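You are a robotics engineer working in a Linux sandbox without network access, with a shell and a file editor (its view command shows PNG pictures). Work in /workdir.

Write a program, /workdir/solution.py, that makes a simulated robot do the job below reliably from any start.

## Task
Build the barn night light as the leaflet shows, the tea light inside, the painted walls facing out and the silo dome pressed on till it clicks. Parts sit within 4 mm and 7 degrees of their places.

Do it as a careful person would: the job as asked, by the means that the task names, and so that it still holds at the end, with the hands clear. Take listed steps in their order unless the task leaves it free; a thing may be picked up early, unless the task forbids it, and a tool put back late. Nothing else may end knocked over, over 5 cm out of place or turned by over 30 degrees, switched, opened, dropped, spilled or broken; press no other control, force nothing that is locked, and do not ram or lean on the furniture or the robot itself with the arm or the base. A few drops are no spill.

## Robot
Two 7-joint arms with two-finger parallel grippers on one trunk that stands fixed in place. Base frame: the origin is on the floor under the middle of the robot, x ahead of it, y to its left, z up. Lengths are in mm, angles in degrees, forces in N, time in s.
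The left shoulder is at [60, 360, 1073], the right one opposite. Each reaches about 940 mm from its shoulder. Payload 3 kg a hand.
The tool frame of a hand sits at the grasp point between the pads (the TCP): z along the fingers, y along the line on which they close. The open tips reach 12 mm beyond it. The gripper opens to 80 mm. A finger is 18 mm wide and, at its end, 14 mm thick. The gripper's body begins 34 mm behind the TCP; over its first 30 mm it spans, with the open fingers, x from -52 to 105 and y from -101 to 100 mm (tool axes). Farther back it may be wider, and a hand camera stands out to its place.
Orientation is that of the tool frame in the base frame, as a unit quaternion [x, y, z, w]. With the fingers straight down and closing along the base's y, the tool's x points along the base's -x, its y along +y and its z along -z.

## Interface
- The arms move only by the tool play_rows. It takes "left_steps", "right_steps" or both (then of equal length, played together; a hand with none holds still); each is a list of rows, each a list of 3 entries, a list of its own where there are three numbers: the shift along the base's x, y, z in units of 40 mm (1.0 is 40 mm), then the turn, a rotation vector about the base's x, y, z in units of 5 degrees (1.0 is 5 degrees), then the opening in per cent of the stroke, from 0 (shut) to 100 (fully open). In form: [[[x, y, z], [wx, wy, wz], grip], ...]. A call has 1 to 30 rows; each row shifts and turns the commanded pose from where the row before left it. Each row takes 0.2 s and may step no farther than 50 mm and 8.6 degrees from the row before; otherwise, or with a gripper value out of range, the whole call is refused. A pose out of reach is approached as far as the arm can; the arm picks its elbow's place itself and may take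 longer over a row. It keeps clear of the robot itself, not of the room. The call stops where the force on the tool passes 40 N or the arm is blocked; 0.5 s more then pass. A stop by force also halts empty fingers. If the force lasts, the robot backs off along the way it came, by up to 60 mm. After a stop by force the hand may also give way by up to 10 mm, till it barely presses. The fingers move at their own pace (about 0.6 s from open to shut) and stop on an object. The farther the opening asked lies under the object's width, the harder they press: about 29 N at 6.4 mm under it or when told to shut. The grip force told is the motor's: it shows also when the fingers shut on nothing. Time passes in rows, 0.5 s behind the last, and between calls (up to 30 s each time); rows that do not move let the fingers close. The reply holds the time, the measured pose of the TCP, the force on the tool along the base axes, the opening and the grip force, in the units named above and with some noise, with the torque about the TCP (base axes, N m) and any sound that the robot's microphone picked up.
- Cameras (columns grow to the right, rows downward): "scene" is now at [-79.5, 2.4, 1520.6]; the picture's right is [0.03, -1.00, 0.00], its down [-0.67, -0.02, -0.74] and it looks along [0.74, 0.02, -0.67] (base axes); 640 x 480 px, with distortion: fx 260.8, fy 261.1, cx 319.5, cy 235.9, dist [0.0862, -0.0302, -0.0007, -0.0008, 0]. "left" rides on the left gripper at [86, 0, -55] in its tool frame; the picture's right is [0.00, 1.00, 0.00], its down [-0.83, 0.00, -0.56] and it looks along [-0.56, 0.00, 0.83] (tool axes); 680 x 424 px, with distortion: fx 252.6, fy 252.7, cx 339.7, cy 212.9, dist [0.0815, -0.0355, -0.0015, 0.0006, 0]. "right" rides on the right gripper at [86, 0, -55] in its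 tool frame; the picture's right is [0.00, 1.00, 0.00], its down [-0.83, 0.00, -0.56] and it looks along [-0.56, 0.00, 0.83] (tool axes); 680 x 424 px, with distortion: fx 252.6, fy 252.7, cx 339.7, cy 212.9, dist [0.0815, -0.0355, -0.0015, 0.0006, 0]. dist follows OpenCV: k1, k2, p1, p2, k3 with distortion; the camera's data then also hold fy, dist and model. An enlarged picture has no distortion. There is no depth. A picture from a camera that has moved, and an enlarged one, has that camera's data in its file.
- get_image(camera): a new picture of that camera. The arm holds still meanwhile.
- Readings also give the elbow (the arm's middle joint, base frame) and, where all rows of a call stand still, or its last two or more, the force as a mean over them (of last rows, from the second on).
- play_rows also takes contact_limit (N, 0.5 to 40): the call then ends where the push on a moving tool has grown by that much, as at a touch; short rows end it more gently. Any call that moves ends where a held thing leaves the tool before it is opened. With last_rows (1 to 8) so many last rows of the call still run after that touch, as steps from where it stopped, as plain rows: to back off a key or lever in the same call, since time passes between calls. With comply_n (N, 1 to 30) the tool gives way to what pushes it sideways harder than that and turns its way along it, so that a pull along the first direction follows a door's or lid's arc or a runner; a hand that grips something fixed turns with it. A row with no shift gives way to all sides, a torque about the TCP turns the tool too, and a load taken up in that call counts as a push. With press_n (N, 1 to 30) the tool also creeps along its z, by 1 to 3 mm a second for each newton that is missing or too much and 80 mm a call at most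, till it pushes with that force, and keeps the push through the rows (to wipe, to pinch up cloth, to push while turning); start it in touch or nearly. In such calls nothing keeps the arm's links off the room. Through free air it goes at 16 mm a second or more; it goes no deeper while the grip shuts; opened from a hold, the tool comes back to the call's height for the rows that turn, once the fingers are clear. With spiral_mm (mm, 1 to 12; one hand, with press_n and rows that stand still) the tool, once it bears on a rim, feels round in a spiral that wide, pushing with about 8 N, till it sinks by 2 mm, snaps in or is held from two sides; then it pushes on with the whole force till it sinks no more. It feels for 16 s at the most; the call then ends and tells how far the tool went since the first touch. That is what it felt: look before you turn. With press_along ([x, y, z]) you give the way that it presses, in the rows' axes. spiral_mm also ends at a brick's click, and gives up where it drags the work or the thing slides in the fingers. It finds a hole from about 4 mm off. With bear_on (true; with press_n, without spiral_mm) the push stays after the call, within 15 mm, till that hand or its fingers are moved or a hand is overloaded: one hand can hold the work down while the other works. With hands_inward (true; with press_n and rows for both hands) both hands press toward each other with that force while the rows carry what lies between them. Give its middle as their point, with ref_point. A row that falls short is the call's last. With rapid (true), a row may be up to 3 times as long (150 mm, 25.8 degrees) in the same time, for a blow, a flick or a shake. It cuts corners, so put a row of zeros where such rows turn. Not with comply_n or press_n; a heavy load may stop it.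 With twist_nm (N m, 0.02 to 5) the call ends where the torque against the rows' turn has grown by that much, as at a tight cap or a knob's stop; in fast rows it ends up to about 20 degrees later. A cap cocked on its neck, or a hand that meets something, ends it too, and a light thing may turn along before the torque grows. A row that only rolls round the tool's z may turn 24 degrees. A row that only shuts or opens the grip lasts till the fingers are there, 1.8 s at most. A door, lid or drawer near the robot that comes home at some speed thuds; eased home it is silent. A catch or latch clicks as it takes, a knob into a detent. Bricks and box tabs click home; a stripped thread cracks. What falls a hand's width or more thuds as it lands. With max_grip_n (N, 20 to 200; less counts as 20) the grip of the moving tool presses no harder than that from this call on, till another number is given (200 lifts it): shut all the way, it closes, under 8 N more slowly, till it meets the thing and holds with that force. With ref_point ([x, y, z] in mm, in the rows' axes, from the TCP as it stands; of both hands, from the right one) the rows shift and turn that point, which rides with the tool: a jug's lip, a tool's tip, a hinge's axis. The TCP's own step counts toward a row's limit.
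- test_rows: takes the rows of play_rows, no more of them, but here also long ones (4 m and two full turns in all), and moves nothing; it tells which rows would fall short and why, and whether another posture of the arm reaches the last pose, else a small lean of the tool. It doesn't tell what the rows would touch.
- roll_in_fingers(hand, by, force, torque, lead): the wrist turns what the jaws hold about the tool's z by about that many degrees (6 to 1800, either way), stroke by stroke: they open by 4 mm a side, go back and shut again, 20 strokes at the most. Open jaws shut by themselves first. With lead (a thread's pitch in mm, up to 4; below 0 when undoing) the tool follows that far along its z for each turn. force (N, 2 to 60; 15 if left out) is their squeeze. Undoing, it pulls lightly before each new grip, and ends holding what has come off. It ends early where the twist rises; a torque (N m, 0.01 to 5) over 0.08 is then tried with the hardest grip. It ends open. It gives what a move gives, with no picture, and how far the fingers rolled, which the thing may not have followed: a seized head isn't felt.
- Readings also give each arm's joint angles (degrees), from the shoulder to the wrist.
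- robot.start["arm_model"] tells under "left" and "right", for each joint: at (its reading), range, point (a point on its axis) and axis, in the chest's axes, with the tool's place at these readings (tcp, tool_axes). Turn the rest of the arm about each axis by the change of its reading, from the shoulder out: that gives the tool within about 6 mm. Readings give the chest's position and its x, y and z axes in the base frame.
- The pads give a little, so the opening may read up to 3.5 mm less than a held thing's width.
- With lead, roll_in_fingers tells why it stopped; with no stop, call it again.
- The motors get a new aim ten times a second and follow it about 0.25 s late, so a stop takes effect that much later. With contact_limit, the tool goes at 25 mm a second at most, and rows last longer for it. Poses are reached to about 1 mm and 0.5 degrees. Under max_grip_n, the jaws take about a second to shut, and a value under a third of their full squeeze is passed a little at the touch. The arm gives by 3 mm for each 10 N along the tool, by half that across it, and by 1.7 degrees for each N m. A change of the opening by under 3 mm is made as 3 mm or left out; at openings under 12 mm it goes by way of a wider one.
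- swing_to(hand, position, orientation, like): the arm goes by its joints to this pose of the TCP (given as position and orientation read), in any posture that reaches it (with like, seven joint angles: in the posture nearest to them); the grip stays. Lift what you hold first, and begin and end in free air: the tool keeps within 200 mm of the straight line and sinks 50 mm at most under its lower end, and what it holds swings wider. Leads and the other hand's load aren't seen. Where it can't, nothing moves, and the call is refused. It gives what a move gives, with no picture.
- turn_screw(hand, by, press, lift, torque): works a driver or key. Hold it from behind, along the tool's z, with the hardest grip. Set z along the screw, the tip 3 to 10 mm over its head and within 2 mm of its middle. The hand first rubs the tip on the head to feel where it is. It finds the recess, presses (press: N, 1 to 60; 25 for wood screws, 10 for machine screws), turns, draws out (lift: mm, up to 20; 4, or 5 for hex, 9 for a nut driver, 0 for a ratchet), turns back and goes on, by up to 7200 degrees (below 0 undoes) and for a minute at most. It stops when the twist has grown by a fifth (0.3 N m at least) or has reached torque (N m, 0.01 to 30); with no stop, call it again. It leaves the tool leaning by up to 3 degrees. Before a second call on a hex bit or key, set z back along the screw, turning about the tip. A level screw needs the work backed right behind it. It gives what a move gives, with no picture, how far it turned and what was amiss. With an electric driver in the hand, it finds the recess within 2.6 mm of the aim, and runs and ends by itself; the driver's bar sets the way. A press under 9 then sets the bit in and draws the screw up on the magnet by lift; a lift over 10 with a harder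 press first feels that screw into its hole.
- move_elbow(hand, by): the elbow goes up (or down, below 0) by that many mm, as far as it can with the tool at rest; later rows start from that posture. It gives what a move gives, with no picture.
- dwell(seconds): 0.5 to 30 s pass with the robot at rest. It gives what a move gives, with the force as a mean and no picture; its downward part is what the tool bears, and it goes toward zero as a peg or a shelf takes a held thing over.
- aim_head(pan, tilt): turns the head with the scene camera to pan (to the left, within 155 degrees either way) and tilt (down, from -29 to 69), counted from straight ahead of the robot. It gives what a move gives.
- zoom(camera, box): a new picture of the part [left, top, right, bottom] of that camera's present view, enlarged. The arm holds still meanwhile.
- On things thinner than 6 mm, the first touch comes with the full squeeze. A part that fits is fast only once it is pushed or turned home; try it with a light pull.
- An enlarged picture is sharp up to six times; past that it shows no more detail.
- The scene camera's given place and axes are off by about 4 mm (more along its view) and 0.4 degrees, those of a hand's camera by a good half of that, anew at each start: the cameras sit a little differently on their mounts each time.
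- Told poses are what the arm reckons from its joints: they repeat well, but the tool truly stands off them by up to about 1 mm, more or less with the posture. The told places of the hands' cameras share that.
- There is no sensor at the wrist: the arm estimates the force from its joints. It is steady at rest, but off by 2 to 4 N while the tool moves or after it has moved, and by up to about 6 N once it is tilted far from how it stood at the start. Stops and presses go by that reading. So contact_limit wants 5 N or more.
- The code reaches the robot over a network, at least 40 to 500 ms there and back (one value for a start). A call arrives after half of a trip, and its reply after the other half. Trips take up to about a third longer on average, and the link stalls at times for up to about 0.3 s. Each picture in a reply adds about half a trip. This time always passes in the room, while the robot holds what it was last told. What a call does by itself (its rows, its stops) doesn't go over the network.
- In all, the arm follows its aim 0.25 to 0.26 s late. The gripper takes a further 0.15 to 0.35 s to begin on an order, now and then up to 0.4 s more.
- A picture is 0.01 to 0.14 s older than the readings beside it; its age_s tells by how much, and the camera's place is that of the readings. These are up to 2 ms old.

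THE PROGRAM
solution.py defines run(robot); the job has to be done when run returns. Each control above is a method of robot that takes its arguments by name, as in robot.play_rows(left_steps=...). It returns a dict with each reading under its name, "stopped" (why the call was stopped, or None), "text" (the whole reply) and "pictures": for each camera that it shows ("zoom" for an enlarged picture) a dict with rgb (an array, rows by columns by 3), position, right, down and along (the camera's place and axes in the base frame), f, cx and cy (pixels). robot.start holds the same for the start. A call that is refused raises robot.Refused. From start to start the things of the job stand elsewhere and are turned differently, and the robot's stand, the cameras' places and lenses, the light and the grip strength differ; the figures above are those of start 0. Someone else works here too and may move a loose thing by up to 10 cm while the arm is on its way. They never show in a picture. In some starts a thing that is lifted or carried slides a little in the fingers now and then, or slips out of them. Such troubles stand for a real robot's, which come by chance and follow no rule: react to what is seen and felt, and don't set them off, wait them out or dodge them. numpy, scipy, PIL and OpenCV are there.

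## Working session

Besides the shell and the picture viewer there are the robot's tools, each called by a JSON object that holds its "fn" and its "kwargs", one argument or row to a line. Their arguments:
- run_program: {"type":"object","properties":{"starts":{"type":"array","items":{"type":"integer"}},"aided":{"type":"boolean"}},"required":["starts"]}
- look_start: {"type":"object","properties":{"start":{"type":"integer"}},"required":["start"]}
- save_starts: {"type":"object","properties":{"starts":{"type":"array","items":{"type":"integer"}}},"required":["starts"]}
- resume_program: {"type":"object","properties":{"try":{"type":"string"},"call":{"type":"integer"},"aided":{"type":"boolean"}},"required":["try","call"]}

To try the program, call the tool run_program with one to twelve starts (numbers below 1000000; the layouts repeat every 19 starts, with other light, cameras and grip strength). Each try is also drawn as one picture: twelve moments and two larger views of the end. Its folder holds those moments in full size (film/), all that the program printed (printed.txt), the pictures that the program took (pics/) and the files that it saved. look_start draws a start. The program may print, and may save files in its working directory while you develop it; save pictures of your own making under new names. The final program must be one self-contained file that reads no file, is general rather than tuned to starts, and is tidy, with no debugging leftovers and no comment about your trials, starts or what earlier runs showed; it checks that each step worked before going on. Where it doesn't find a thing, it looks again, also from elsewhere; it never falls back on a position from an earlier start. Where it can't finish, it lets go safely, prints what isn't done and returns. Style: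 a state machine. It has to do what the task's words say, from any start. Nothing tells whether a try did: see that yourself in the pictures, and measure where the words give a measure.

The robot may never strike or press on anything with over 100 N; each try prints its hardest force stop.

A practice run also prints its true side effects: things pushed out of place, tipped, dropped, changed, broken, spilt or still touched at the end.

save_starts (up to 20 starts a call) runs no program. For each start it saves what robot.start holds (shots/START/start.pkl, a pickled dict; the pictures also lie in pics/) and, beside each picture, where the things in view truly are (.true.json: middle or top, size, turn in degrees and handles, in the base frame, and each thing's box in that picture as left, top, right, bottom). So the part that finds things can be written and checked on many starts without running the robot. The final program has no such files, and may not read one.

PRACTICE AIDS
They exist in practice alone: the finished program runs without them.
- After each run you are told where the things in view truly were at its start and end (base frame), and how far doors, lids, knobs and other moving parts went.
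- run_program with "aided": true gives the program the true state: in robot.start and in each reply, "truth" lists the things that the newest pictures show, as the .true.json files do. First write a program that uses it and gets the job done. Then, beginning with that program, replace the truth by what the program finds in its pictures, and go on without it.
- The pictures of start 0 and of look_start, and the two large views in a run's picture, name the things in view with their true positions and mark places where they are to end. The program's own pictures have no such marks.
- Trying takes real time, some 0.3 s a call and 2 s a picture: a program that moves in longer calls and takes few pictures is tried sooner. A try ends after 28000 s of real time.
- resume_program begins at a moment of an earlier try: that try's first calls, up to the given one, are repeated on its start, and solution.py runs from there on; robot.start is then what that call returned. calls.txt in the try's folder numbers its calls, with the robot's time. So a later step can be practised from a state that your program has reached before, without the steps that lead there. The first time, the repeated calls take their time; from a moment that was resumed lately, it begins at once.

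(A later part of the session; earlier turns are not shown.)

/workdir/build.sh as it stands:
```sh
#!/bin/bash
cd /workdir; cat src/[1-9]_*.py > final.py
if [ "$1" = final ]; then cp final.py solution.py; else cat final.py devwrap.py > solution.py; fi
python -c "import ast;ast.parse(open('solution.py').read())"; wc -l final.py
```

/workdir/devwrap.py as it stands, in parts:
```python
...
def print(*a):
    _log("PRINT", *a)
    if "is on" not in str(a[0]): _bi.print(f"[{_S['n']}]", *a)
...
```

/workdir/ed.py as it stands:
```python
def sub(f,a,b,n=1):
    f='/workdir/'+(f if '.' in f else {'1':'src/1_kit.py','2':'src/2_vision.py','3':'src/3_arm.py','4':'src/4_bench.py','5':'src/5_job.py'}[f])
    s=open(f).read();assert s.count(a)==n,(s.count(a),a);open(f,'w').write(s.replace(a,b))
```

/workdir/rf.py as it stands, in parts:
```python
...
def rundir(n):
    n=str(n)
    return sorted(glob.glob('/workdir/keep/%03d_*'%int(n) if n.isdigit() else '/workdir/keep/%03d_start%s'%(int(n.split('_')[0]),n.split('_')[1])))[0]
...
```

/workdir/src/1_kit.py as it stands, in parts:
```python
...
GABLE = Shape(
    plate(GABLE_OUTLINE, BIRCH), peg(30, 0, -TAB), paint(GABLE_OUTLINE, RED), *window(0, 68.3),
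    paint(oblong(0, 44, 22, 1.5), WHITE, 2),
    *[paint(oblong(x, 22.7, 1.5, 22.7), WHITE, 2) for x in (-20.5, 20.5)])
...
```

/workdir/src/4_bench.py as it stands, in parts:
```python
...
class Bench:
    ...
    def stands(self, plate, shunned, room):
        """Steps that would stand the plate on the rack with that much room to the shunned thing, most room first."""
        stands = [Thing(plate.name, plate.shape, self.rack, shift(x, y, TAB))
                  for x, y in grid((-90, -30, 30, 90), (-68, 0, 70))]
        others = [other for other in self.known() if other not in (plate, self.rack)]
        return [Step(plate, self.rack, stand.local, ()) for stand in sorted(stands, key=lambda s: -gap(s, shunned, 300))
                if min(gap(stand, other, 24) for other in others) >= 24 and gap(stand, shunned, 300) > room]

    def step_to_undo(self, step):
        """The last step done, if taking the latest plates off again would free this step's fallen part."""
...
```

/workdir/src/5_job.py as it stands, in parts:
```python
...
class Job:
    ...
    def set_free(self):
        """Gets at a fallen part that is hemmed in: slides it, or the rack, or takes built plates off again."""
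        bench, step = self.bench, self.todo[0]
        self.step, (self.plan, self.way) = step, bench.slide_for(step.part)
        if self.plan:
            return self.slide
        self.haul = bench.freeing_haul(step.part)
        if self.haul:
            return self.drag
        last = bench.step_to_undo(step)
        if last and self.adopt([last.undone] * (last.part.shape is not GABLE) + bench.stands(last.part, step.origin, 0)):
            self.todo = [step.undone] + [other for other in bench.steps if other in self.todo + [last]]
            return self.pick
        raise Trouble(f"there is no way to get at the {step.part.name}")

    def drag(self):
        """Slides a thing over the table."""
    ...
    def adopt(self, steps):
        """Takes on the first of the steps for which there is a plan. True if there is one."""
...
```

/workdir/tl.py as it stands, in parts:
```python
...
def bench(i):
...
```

```bash
cd /workdir; sed -n 308,440p src/4_bench.py; cat tq.py; cat inject.py
```

```text
    def calibrate_hand(self, arm):
        """Finds how the hand's camera sits on its mount, from views of the board from all sides."""
        self.rest(but=arm)
        views = []
        for side in (-110, -55, 0, 55) if arm is self.left else (110, 55, 0, -55):
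            target = apply(self.board.pose, (-50 * arm.sign, -30, 0))
            self.travel(arm, self.aimed(arm, target, turn(z=side) @ turn(y=18) @ DOWN, target[2] + 180), 80)
            view = self.look(arm)
            if any(refine([view], self.board, (doubt, doubt, 4, 0.7, 0.7, 3), 2 * doubt, 0.6) for doubt in (8, 18)):
                views.append((arm.pose, inv(view.camera) @ self.board.pose))
        if len(views) < 3:
            raise Trouble(f"the {arm.side} camera does not find the board")

        def mount_and_board(x):
            return arm.told_mount @ motion(x[:6]), shift(*x[6:9]) @ turn(z=x[9])

        def errors(x):
            mount, board = mount_and_board(x)
            seen = [six_of(inv(board) @ tool @ mount @ shown) / (0.4, 0.4, 0.4, 0.1, 0.1, 0.06)
                    for tool, shown in views]
            level = (x[8] - TABLE_HEIGHT - BOARD_SIZE[2]) / 0.5
            return np.r_[np.ravel(seen), x[:6] / (2.5, 2.5, 2.5, 0.3, 0.3, 0.3), level]

        start = np.r_[np.zeros(6), self.board.pose[:3, 3], yaw_of(self.board.pose)]
        arm.mount, self.board.pose = mount_and_board(least_squares(errors, start, loss="soft_l1", f_scale=2).x)

    def calibrate_scene(self):
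        """Shifts the scene camera so that it sees the board where the hands have found it."""
        measured = self.board.pose
        if not any(refine([self.overview], self.board, (reach, reach, 10, 0, 0, 2), reach, 0.6) for reach in (14, 36)):
            raise Trouble("the board has moved")
        self.scene_error = measured @ inv(self.board.pose)
        self.board.pose, self.front_edge, self.calibrated = measured, None, True

    # Choosing grasps.

    def crowding(self, tool, opening, part):
        """How tight it is for the hand on its way down to this pose: 0 if free, inf if it would touch."""
        cost = 0.0
        for height in (0, 20, 50):
            hand = make_hand(backed(tool, height), opening)
            lowest = [piece.corners()[:, 2].min() - TABLE_HEIGHT for piece in hand]
            rooms = np.array([gap(piece, thing, 9) for piece in hand for thing in self.known()
                              if thing is not part or piece is hand[0]] + [lowest[0] - 3])
            if rooms.min() < 1 or min(lowest) < 1.5:
                return np.inf
            cost = max(cost, 4 * (np.maximum(1 - rooms / 9, 0) ** 2).sum())
        return cost

    def plan(self, mover, part, choices, start, goal, turns=(0,), arms=None):
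        """The best grasp of `part` that takes `mover` from start to goal, either of them with any of the turns."""
        rest, hold = mover.local, inv(mover.pose) @ part.pose

        def in_reach(arm, grasp, pose):
            tools = [pose @ turn(z=by) @ hold @ grasp.pose for by in turns]
            return sorted((cost, by) for cost, by in zip(map(arm.effort, tools), turns) if cost < np.inf)

        def clearest(grasp, pose, ranked, bound):
            best = None
            for cost, by in ranked:
                if cost < bound - 0.3:
                    mover.pose = pose @ turn(z=by)
                    cost += self.crowding(part.pose @ grasp.pose, grasp.opening, part)
                    if cost < bound:
                        bound, best = cost, by
            return bound, best

        options = [(arm, grasp, in_reach(arm, grasp, start), in_reach(arm, grasp, goal))
                   for arm in arms or self.arms for grasp in choices]
        options = sorted((o for o in options if o[2] and o[3]), key=lambda o: o[1].cost + o[2][0][0] + o[3][0][0])
        best, bound = None, 1e3
        for arm, grasp, starts, ends in options:
            start_cost, first = clearest(grasp, start, starts, bound - grasp.cost - ends[0][0])
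            end_cost, last = clearest(grasp, goal, ends, bound - grasp.cost - start_cost)
            if first is not None and last is not None:
                bound = grasp.cost + start_cost + end_cost
                best = Plan(arm, grasp, bound, first, last)
        mover.local = rest
        return best

    def route(self, step):
        """The plan for a step, if there is one."""
        part = step.part
        plan = self.plan(part, part, step.choices, part.pose, step.release, step.turns)
        return plan or (self.relay(step, self.pickups(part)) if part.astray else None)

    # Turning a fallen part upright, by passing it from hand to hand.

    @staticmethod
    def slips_on(part, grasp, *ways):
        """Whether the hand can come along its fingers, and from these ways, and shut with only its pads touching."""
        alone = Thing(part.name, part.shape, None, np.eye(4))
        hands = [make_hand(grasp.pose, grasp.width + 3)] + [
            make_hand(shift(*back * way) @ grasp.pose, grasp.opening - 2)
            for back in (12, 30) for way in (-grasp.pose[:3, 2], *ways)]
        return grasp.cost < np.inf and grasp.width < 75 and all(
            gap(piece, alone, 4) > (3 if piece.shape is PALM else 0.3) for hand in hands for piece in hand)

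    def pickups(self, part):
        """The plans that take up the part as it lies."""
        for pose in PINCHES[part.shape]:
            tool = part.pose @ pose
            lean = norm(lean_of(tool))
            if lean < 62 and min(arm.effort(tool) for arm in self.arms) < np.inf:
                grasp = self.clear_pinch(part, pose)
                for arm in self.arms:
                    yield Plan(arm, grasp, grasp.cost + lean / 30 + arm.effort(part.pose @ grasp.pose))

    def clear_pinch(self, part, pose):
        """The best pinch close to this pose that has the fingertips clear of what the part lies on and by."""
        tool, best = part.pose @ pose, Grasp(pose, 0, np.inf)
        fingers = make_hand(tool, pinch(part.shape, pose).width + 4)[1:]
        floors = [min(finger.corners()[:, 2].min() - TABLE_HEIGHT for finger in fingers)]
        floors.append(min(floors + [gap(finger, slab) for finger in fingers for slab in (self.board, self.rack)]))
        way = (inv(part.pose) @ backed(tool, 1) - pose)[:3, 3]
        for aside in (0, -5, 5):
            for rise in np.unique(np.maximum(1.6 - np.c_[floors], (0, 4, 7.5))):
                grasp = pinch(part.shape, shift(*rise * way + aside * np.cross(way, pose[:3, 1])) @ pose)
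                if grasp.cost < best.cost and self.slips_on(part, grasp, way):
                    grasp.cost += max(self.crowding(part.pose @ grasp.pose, opening, part)
                                      for opening in (grasp.width, grasp.opening))
                    best = min(best, grasp, key=lambda grasp: grasp.cost)
            if best.cost < np.inf:
                break
        return best

    def meeting(self, giver, taker):
        """How awkward a handover is, and the part's pose for it, with the hands pointing down and inward."""
        both = giver, taker
        left, right = [plan.hold[:3, 2] for plan in both][::giver.arm.sign]
        if giver.arm is taker.arm or angle(left, right) < 85:
            return np.inf, None
# locate + make_room reasoning on recorded cases
from cs import *
import multiprocessing as mp
def desc(p):
    g=p.grasp;return f"{p.arm.side[0]} w{g.width:.0f} @{np.round(apply(p.hold,(0,0,3.5))).astype(int)} c{g.cost:.1f}".replace('  ',' ').replace('[ ','[')+(' > '+desc(p.then) if p.then else '')
def one(a):
    n,c,*k=a.split(':');B=bests(n,int(c));i,l=B[int(k[0])] if k else [x for x in B if 'true-err' in x[1]][0]
    b,V,part,step,rec=load(n,i);t0=time.time();it=iter(V*3);part.last_pose=rec['poses'][0]
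    b.rest=b.travel=lambda *a,**k:None;b.look=lambda *a:next(it)
    site=np.mean([v.on_level(v.size[None]/2.,755)[0,:2] for v in V],0)
    if not b.locate(part,site): return f'{a} not found {time.time()-t0:.0f}s'
    q=min((q for q in rec['views'][0]['truth'] if part.name.split()[-1] in q['name']),key=lambda q:norm(part.middle()-q['centre']),default=dict(centre=0,tilt=0))
    out=f"{a} {part.name} err {norm(part.middle()-q['centre']):.1f} tilt {angle(part.pose[:3,2],UP):.0f}/{q['tilt']} {time.time()-t0:.0f}s"
    return reason(b,part,step,out,t0)
def reason(b,part,step,out,t0):
    b.rack_home=flat(b.rack.pose)
    for _ in range(6):
        p=b.route(step)
        if p: out+=' ROUTE '+desc(p);break
        H=b.hindrances(step);out+=' | '+str([t.name for t in H])
        s=next((s for t in H for s in b.asides(t,part,None) if b.route(s)),None)
        if s: out+=f' {s.part.name} to {s.seat[:2,3]}';s.part.local=s.seat;continue
        t1=time.time();p,w=b.slide_for(part);out+=f' ({time.time()-t1:.0f}s)'
        if p: out+=f' SLIDE {w} {p.arm.side} lean {norm(lean_of(part.pose@p.grasp.pose)):.0f} c{p.cost:.1f}';break
        h=b.freeing_haul(part)
        if not h:
            last=b.step_to_undo(step)
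            s=last and next((s for s in [last.undone]*(last.part.shape is not GABLE)+b.stands(last.part,step.origin,0) if b.route(s)),None)
            if s: out+=f' UNDO {s.part.name} to {s.seat[:2,3]}';s.part.carrier=b.rack;s.part.local=s.seat;step=step.undone;continue
            out+=f' STUCK {last and last.part.name}';break
        out+=f' haul {h.way[-1]-h.way[0]}';on=outside(h.way[0],RACK_SIZE,part.middle()[None,:2])<-3
        if on: part.pose=h.goal@inv(b.rack.pose)@part.pose
        b.rack.pose=h.goal
    return out+f' {time.time()-t0:.0f}s'
if __name__=='__main__':
    with mp.Pool(2) as P:
        for r in P.imap(one,sys.argv[1:],1): print(r,flush=True)


def run(robot, SHARE=0.5, ONLY=None):
    t0 = _time.time()
    rng = np.random.RandomState(int(abs(robot.start['left_position'][0]) * 100 + abs(robot.start['right_position'][1]) * 10) + SEED)
    job = _S['job'] = Job(_Rec(robot)); b = job.bench
    doomed = {s.part.name for s in b.steps if rng.rand() < SHARES.get(s.part.name.split()[-1], SHARE)}
    take0, play0, due = Job.take_up, job.robot.play_rows, []
    def take_up(self, part):
        take0(self, part); due.clear()
        if part.name in doomed and self.step is self.todo[0]:
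            doomed.discard(part.name); due[:] = _S['t'] + rng.choice([3, 3, 3.5, 4, 4, 4, 4.5, 5, 5, 6, 6, 7, 7, 8, 8, 9, 10]) + rng.rand() - 1, self.arm, self.plan.grasp.width, part
    def play_rows(**k):
        if not due or due[1].side + '_steps' not in k or len(k) > 1: return play0(**k)
        when, arm, w, part = due; key = arm.side + '_steps'; rows = k[key]; n = max(int((when - _S['t']) / 0.2), 0)
        if n >= len(rows): return play0(**k)
        due.clear(); j = np.r_[rng.randn(2) * 0.03, 0]
        rows = rows[max(n - 26, 0):n] + [[(np.add(r[0], j)).tolist(), r[1], (w + 3) / .8] for r in (rows[n:] + [[[0] * 3, [0] * 3, 0]] * 4)[:4]]
        arm.read(play0(**{key: rows})); arm.aim = arm.pose; arm.set_grip(0)
        raise Trouble('INJECT ' + part.name)
    Job.take_up = take_up; job.robot.play_rows = play_rows
    choose0, slid = Job.choose, set()
    def choose(self):
        part = self.todo[0].part if self.todo else None
        if FORCE_SLIDE and part and part.astray and part.name not in slid and len(slid) < FORCE_SLIDE and abs(part.pose[2, 1]) > 0.75:
            self.step, self.touched = self.todo[0], None; self.plan, self.way = b.slide_for(part)
            if self.plan: slid.add(part.name); return self.slide
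        return choose0(self)
    Job.choose = choose
    gone = set(); missing0 = b.missing
    b.missing = lambda: [t for t in missing0() if t.name not in gone]
    try:
        while True:
            job.run()
            if not job.todo: break
            name = job.todo[0].part.name; _bi.print('FAILED', name); gone.add(name)
            if job.todo[0].part.astray: job.todo[0].part.lose()
            names = [s.part.name for s in b.steps]; i = names.index(name)
            if i == 1 or len(gone) > 4: break
            out = {name} | set(names[max(i, 5):8] if i in (2, 5, 6) else names[i:12] if 8 <= i < 12 else [])
            job.todo = [s for s in job.todo if s.part.name not in out]; job.troubles = job.detours = 0
            if not job.todo: break
    except Exception: _log(_tb.format_exc()); _bi.print(_tb.format_exc()[-900:])
    _pk.dump(_FITS, open('fits.pkl', 'wb')); _log('real', _time.time() - t0, 'cpu', _time.process_time())
SEED = 2; FORCE_SLIDE = 2; SHARES = dict(light=.3, gable=.45, wall=.5, roof=.4, ring=.25, dome=.3)
```

```bash
cd /workdir; python - <<'E'
from ed import sub
sub('5','''        last = bench.step_to_undo(step)
        if last and self.adopt([last.undone] * (last.part.shape is not GABLE) + bench.stands(last.part, step.origin, 0)):
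            self.todo = [step.undone] + [other for other in bench.steps if other in self.todo + [last]]
            return self.pick
''','''        last = bench.step_to_undo(step)
        if last:
            slot = [] if last.part.shape is GABLE else [last.undone]    # a gable's slot may be out of reach
            if self.adopt(slot + bench.stands(last.part, step.origin, 0)):
                self.todo = [step.undone] + [other for other in bench.steps if other in self.todo + [last]]
                return self.pick
''')
E
awk 'length>120{print FILENAME": "FNR}' src/*.py; grep -n "undone\|def sits_in\|haunts" -n src/1_kit.py; sed -n '/^class Step/,/^def leaflet/p' src/1_kit.py; cat cs.py | head -50
```

```text
# cases from injection runs: case('23_2',686) -> first successful (or k-th) best# after that call
import rf,re,time
from rf import *
cv2.setNumThreads(1)
_F={}
class RB:
    start=pickle.load(open('shots/0/start.pkl','rb'))
def bests(n,call):
    return [(int(re.search(r'best#(\d+)',l)[1]),l) for l in open(rundir(n)+'/log.txt') if 'best#' in l and int(l[1:].split()[0])>=call]
def load(n,k):
    if n not in _F: _F[n]=fits(n)
    rec=_F[n][k];b=Bench(RB());b.front_edge=[0,545];V=[]
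    for r in rec['views']:
        v,_=scene(n,r);hands=v.things[-6:];v.things=b.things+hands;V.append(v)
    for t,(c,l) in zip(b.things,rec['state']): t.carrier=None if c is None else V[0].things[c];t.local=l
    part=b.things[rec['thing']];step=[x for x in b.steps if x.part is part][0]
    for a in b.arms: a.palm.pose=a.rest
    return b,V,part,step,rec
def case(n,call,k=None):
    B=bests(n,call);i=([i for i,l in B if 'True' in l and 'true-err' in l][0] if k is None else B[k][0])
    b,V,part,step,rec=load(n,i);part.astray=True
    ok=best_fit(V,part,rec['poses']);part.local=levelled(part) if ok else None
    return b,V,part,step,rec
def crop(v,c,mm=200,px=330):
    c=np.array(c,float);p=v.project(c);k=px/(mm*v.focal/norm(c-v.eye))
    return cv2.warpAffine(v.rgb.astype(np.uint8),np.array([[k,0,px/2-k*p[0]],[0,k,px/2-k*p[1]]]),(px,px))
if __name__=='__main__':
    ims=[]
    for a in sys.argv[1:]:
        n,c,*xyz=a.split(':');B=bests(n,int(c));i=B[0][0] if xyz else [i for i,l in B if 'true-err' in l][0]
        b,V,part,step,rec=load(n,i)
        c=eval(xyz[0]) if xyz else [float(x) for x in re.search(r'@ \[(.*?)\]',dict(B)[i])[1].split()]
        V.sort(key=lambda v:norm((v.project(np.array(c))-v.size/2)/v.size))
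        for v in V[:2]:
            im=crop(v,c);cv2.putText(im,a[:12]+' '+part.name,(2,14),0,.5,(0,255,0),1,cv2.LINE_AA);ims.append(im)
    show(ims,6 if len(ims)>8 else 4)
```

```bash
cd /workdir; grep -n "class Step" -A62 src/*.py | cut -d- -f3- | head -110; sed -n '/^def best_fit/,/^def /p' src/2_vision.py; grep -n "best#" $(python -c "import rf;print(rf.rundir('29_75'))")/log.txt | head -20 | cut -c1-220
```

```text
src/3_arm.py:256:class Step:
    """A part and where it goes."""
    part: Thing
    base: Thing             # None for the table
    seat: np.ndarray        # on the base
    entries: tuple = (TAB,)     # heights over the seat at which the part enters something tight
    short: float = 0.0      # the hand has no room to take it lower than this
    tip: float = 0.0        # it is tipped by this much about its x on the way in
    choices: list = None    # of grasps
    clicks: bool = False

    def __post_init__(self):
        self.origin = Thing("origin", self.part.shape, self.part.carrier, self.part.local)
        self.choices = self.choices or GRASPS[self.part.shape]
        self.turns = ANY_TURN if self.part.shape in ROUND else (0,)

    @property
    def haunts(self):
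        """The snug places into which the part may drop."""
        places = self.origin, Thing("seat", self.part.shape, self.base, self.seat)
        return [place for place in places if place.known]

    @property
    def undone(self):
        """The step that puts a plate back into the rack."""
        step = Step(self.part, self.origin.carrier, self.origin.local)
        step.origin = self.origin
        return step

    @property
    def goal(self):
        return self.base.pose @ self.seat if self.base else self.seat

    @property
    def release(self):
        """The part's pose where the hand lets go of it."""
        return self.goal @ shift(z=(self.short - TAB) / 2) @ turn(x=self.tip) @ shift(z=(self.short + TAB) / 2)

    def sits_in(self, place):
        """Whether the part is in that place but for a press."""
        off = inv(place.pose) @ self.part.pose
        askew = angle(off[:3, 2], UP) if self.part.shape in ROUND else norm(six_of(off)[3:])
        return norm(off[:2, 3]) < 2.5 and abs(off[2, 3]) < 8 and askew < 7


def leaflet(board, rack):
    """The kit's parts in the order in which they go on."""
    def racked(name, shape, x, y):
        return Thing(name, shape, rack, shift(x, y))

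    def on_dowel(name, shape, height):
        over = DOWEL[2] - height
        return Step(Thing(name, shape), board, shift(*DOWEL[:2], height), (over,), max(over - 60.5, 0),
                    clicks=shape is DOME)

    roof, cupola = Thing("roof", ROOF), Thing("cupola", CUPOLA)
    between_gables = (62, 58, 54, TAB)
    return [
        Step(Thing("tea light", TEA_LIGHT), board, shift(*BARN, -4.3), (4.3,), short=0.7),
        Step(racked("front gable", GABLE, 64, 105.5), board, shift(-35, -22)),
        Step(racked("back gable", GABLE, -64, 105.5), board, shift(-35, 66) @ turn(z=180)),
        Step(racked("left wall", WALL, -64, 35), board, shift(-79, 22) @ turn(z=-90), between_gables),
        Step(racked("right wall", WALL, 64, 35), board, shift(9, 22) @ turn(z=90), between_gables,
def best_fit(views, thing, poses, rounds=0):
    """Fits the thing freely from each of the poses and keeps the best. Of equals, the nearest to the first wins.

    Each further round starts from all about the most promising fit that has not had its round yet.
    """
    others = np.array([other.middle() for other in views[0].things if other.known and not other.rides_on(thing)])
    fits, centres, starts = [], [], poses
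    while True:
        for thing.pose in starts:
            match = fit(views, thing, (4, 4, 5, 10, 10, 8), 6, shift(*thing.middle()))
            score = (match.share - 0.35) * match.count * (1 - norm(six_of(inv(poses[0]) @ thing.pose)[3:]) / 1800)
            sunk = thing.corners()[:, 2].min() < views[0].table_height - 5
            if match.count > 4 * thing.shape.radius and norm(others - thing.middle()).min() > 7 and not sunk:
                fits.append((score, match, thing.pose))
        fits.sort(key=lambda trial: -trial[0])
        fresh = [pose for _, _, pose in fits if all(norm(six_of(inv(pose) @ centre)) > 6 for centre in centres)]
        if not fresh or len(centres) == rounds or (fits[0][1].good(0.75) and fresh[0] is not fits[0][2]):
            break
        centres.append(fresh[0])
        starts = lookalikes(thing.shape, fresh[0])
    good = [pose for _, match, pose in fits if match.good(0.6)]
    thing.pose = (good or poses)[0]
    return bool(good)


def tumbles(views, thing, site, on_table):
229:[93 179]   best#104 cupola True 0.88/522 @ [707.33 119.02 755.79] tilt 82 true-err [ 0.33 -0.98 -0.21] 1.1 tilt 83 off 
378:[172 371]   best#147 front gable True 0.86/1470 @ [817.27 245.   803.16] tilt 66 true-err [0.27 0.   1.16] -0.1 tilt 66 off 
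399:[180 418]   best#160 front gable True 0.79/1689 @ [817.55 245.   803.07] tilt 66 true-err [0.55 0.   1.07] -0.3 tilt 66 off 
599:[291 700]   best#210 left wall True 0.92/1097 @ [685.38 145.15 781.17] tilt 52 true-err [0.38 0.15 1.17] -0.2 tilt 52 off 
637:[302 751]   best#229 left wall True 0.92/1130 @ [685.13 145.27 781.7 ] tilt 52 true-err [0.13 0.27 1.7 ] -0.2 tilt 52 off 
676:[314 804]   best#248 left wall True 0.81/1134 @ [685.37 145.15 780.35] tilt 52 true-err [0.37 0.15 0.35] -0.2 tilt 52 off 
715:[326 856]   best#267 left wall True 0.94/1132 @ [685.48 145.   781.01] tilt 52 true-err [0.48 0.   1.01] -0.2 tilt 52 off 
754:[338 909]   best#286 left wall True 0.93/1132 @ [685.23 145.17 781.46] tilt 52 true-err [0.23 0.17 1.46] -0.2 tilt 52 off 
878:[391 1042]   best#330 roof True 0.86/2062 @ [ 870.59 -261.48  778.19] tilt 0 true-err [-0.41 -0.48  1.19] -0.6 tilt 0 off 
999:[446 1163]   best#375 cupola False 0.89/483 @ [686.24 123.48 890.68] tilt 0 true-err [0.24 0.48 0.68] -0.2 tilt 0 off 
1017:[454 1194]   best#385 cupola False 0.81/290 @ [686.24 123.48 890.68] tilt 0 true-err [0.24 0.48 0.68] -0.2 tilt 0 off 
1034:[461 1226]   best#395 cupola False 0.92/274 @ [686.24 123.48 890.68] tilt 0 true-err [0.24 0.48 0.68] -0.2 tilt 0 off 
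1051:[468 1254]   best#405 cupola False 0.00/0 @ [686.24 123.48 890.68] tilt 0 true-err [0.24 0.48 0.68] -0.2 tilt 0 off 
1068:[475 1284]   best#415 cupola False 0.00/0 @ [686.24 123.48 890.68] tilt 0 true-err [0.24 0.48 0.68] -0.2 tilt 0 off 
1088:[485 1319]   best#425 cupola False 0.00/0 @ [686.24 123.48 890.68] tilt 0 true-err [0.24 0.48 0.68] -0.2 tilt 0 off 
1105:[492 1345]   best#435 cupola False 0.00/0 @ [686.24 123.48 890.68] tilt 0 true-err [0.24 0.48 0.68] -0.2 tilt 0 off 
1123:[500 1376]   best#445 cupola False 0.00/0 @ [686.24 123.48 890.68] tilt 0 true-err [0.24 0.48 0.68] -0.2 tilt 0 off 
1140:[507 1405]   best#455 cupola False 0.00/0 @ [686.24 123.48 890.68] tilt 0 true-err [0.24 0.48 0.68] -0.2 tilt 0 off 
1158:[515 1438]   best#465 cupola False 0.00/0 @ [686.24 123.48 890.68] tilt 0 true-err [0.24 0.48 0.68] -0.2 tilt 0 off 
1176:[523 1466]   best#475 cupola False 0.00/0 @ [686.24 123.48 890.68] tilt 0 true-err [0.24 0.48 0.68] -0.2 tilt 0 off 
```

```bash
cd /workdir; export OMP_NUM_THREADS=1; timeout 560 python tq.py 29_75:278 29_75:300 29_75:310 29_75:320; cat data/tl.txt | tail -2
```

```text
29_75:278 not found 78s
29_75:300 left wall err 0.3 tilt 52/52 90s | [] (0s) STUCK None 137s
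29_75:310 left wall err 0.4 tilt 52/52 75s | [] (0s) STUCK None 120s
29_75:320 left wall err 0.5 tilt 52/52 77s | [] (0s) STUCK None 110s
```

```bash
cd /workdir; export OMP_NUM_THREADS=1; python cs.py 29_75:278 29_75:300
```

```text
(no output)
```

View /workdir/m.png

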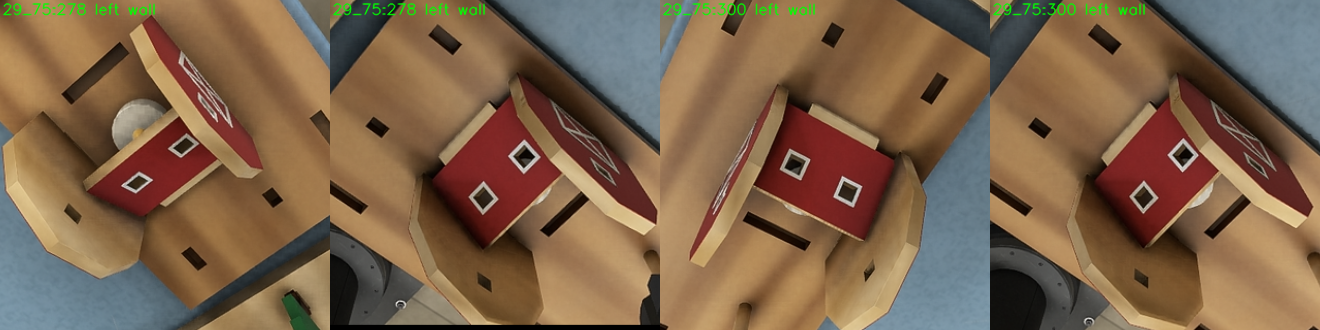

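```bash
cd /workdir; export OMP_NUM_THREADS=1; ./build.sh; timeout 550 python fake.py 0 2>&1 | tail -5; cat data/tl.txt | tail -1
```

```text
2113 final.py
0 HAUL rack [730. 338. -98.]>[722. 362. -98.]; HAUL board [ 803.   -0. -101.]>[ 788.   25. -104.]; aside cupola r [ 628. -396.]; HAUL board [ 788.   25. -104.]>[660.  65. -98.]; All parts are on. {} sim 966s calls 373 cpu 18
```

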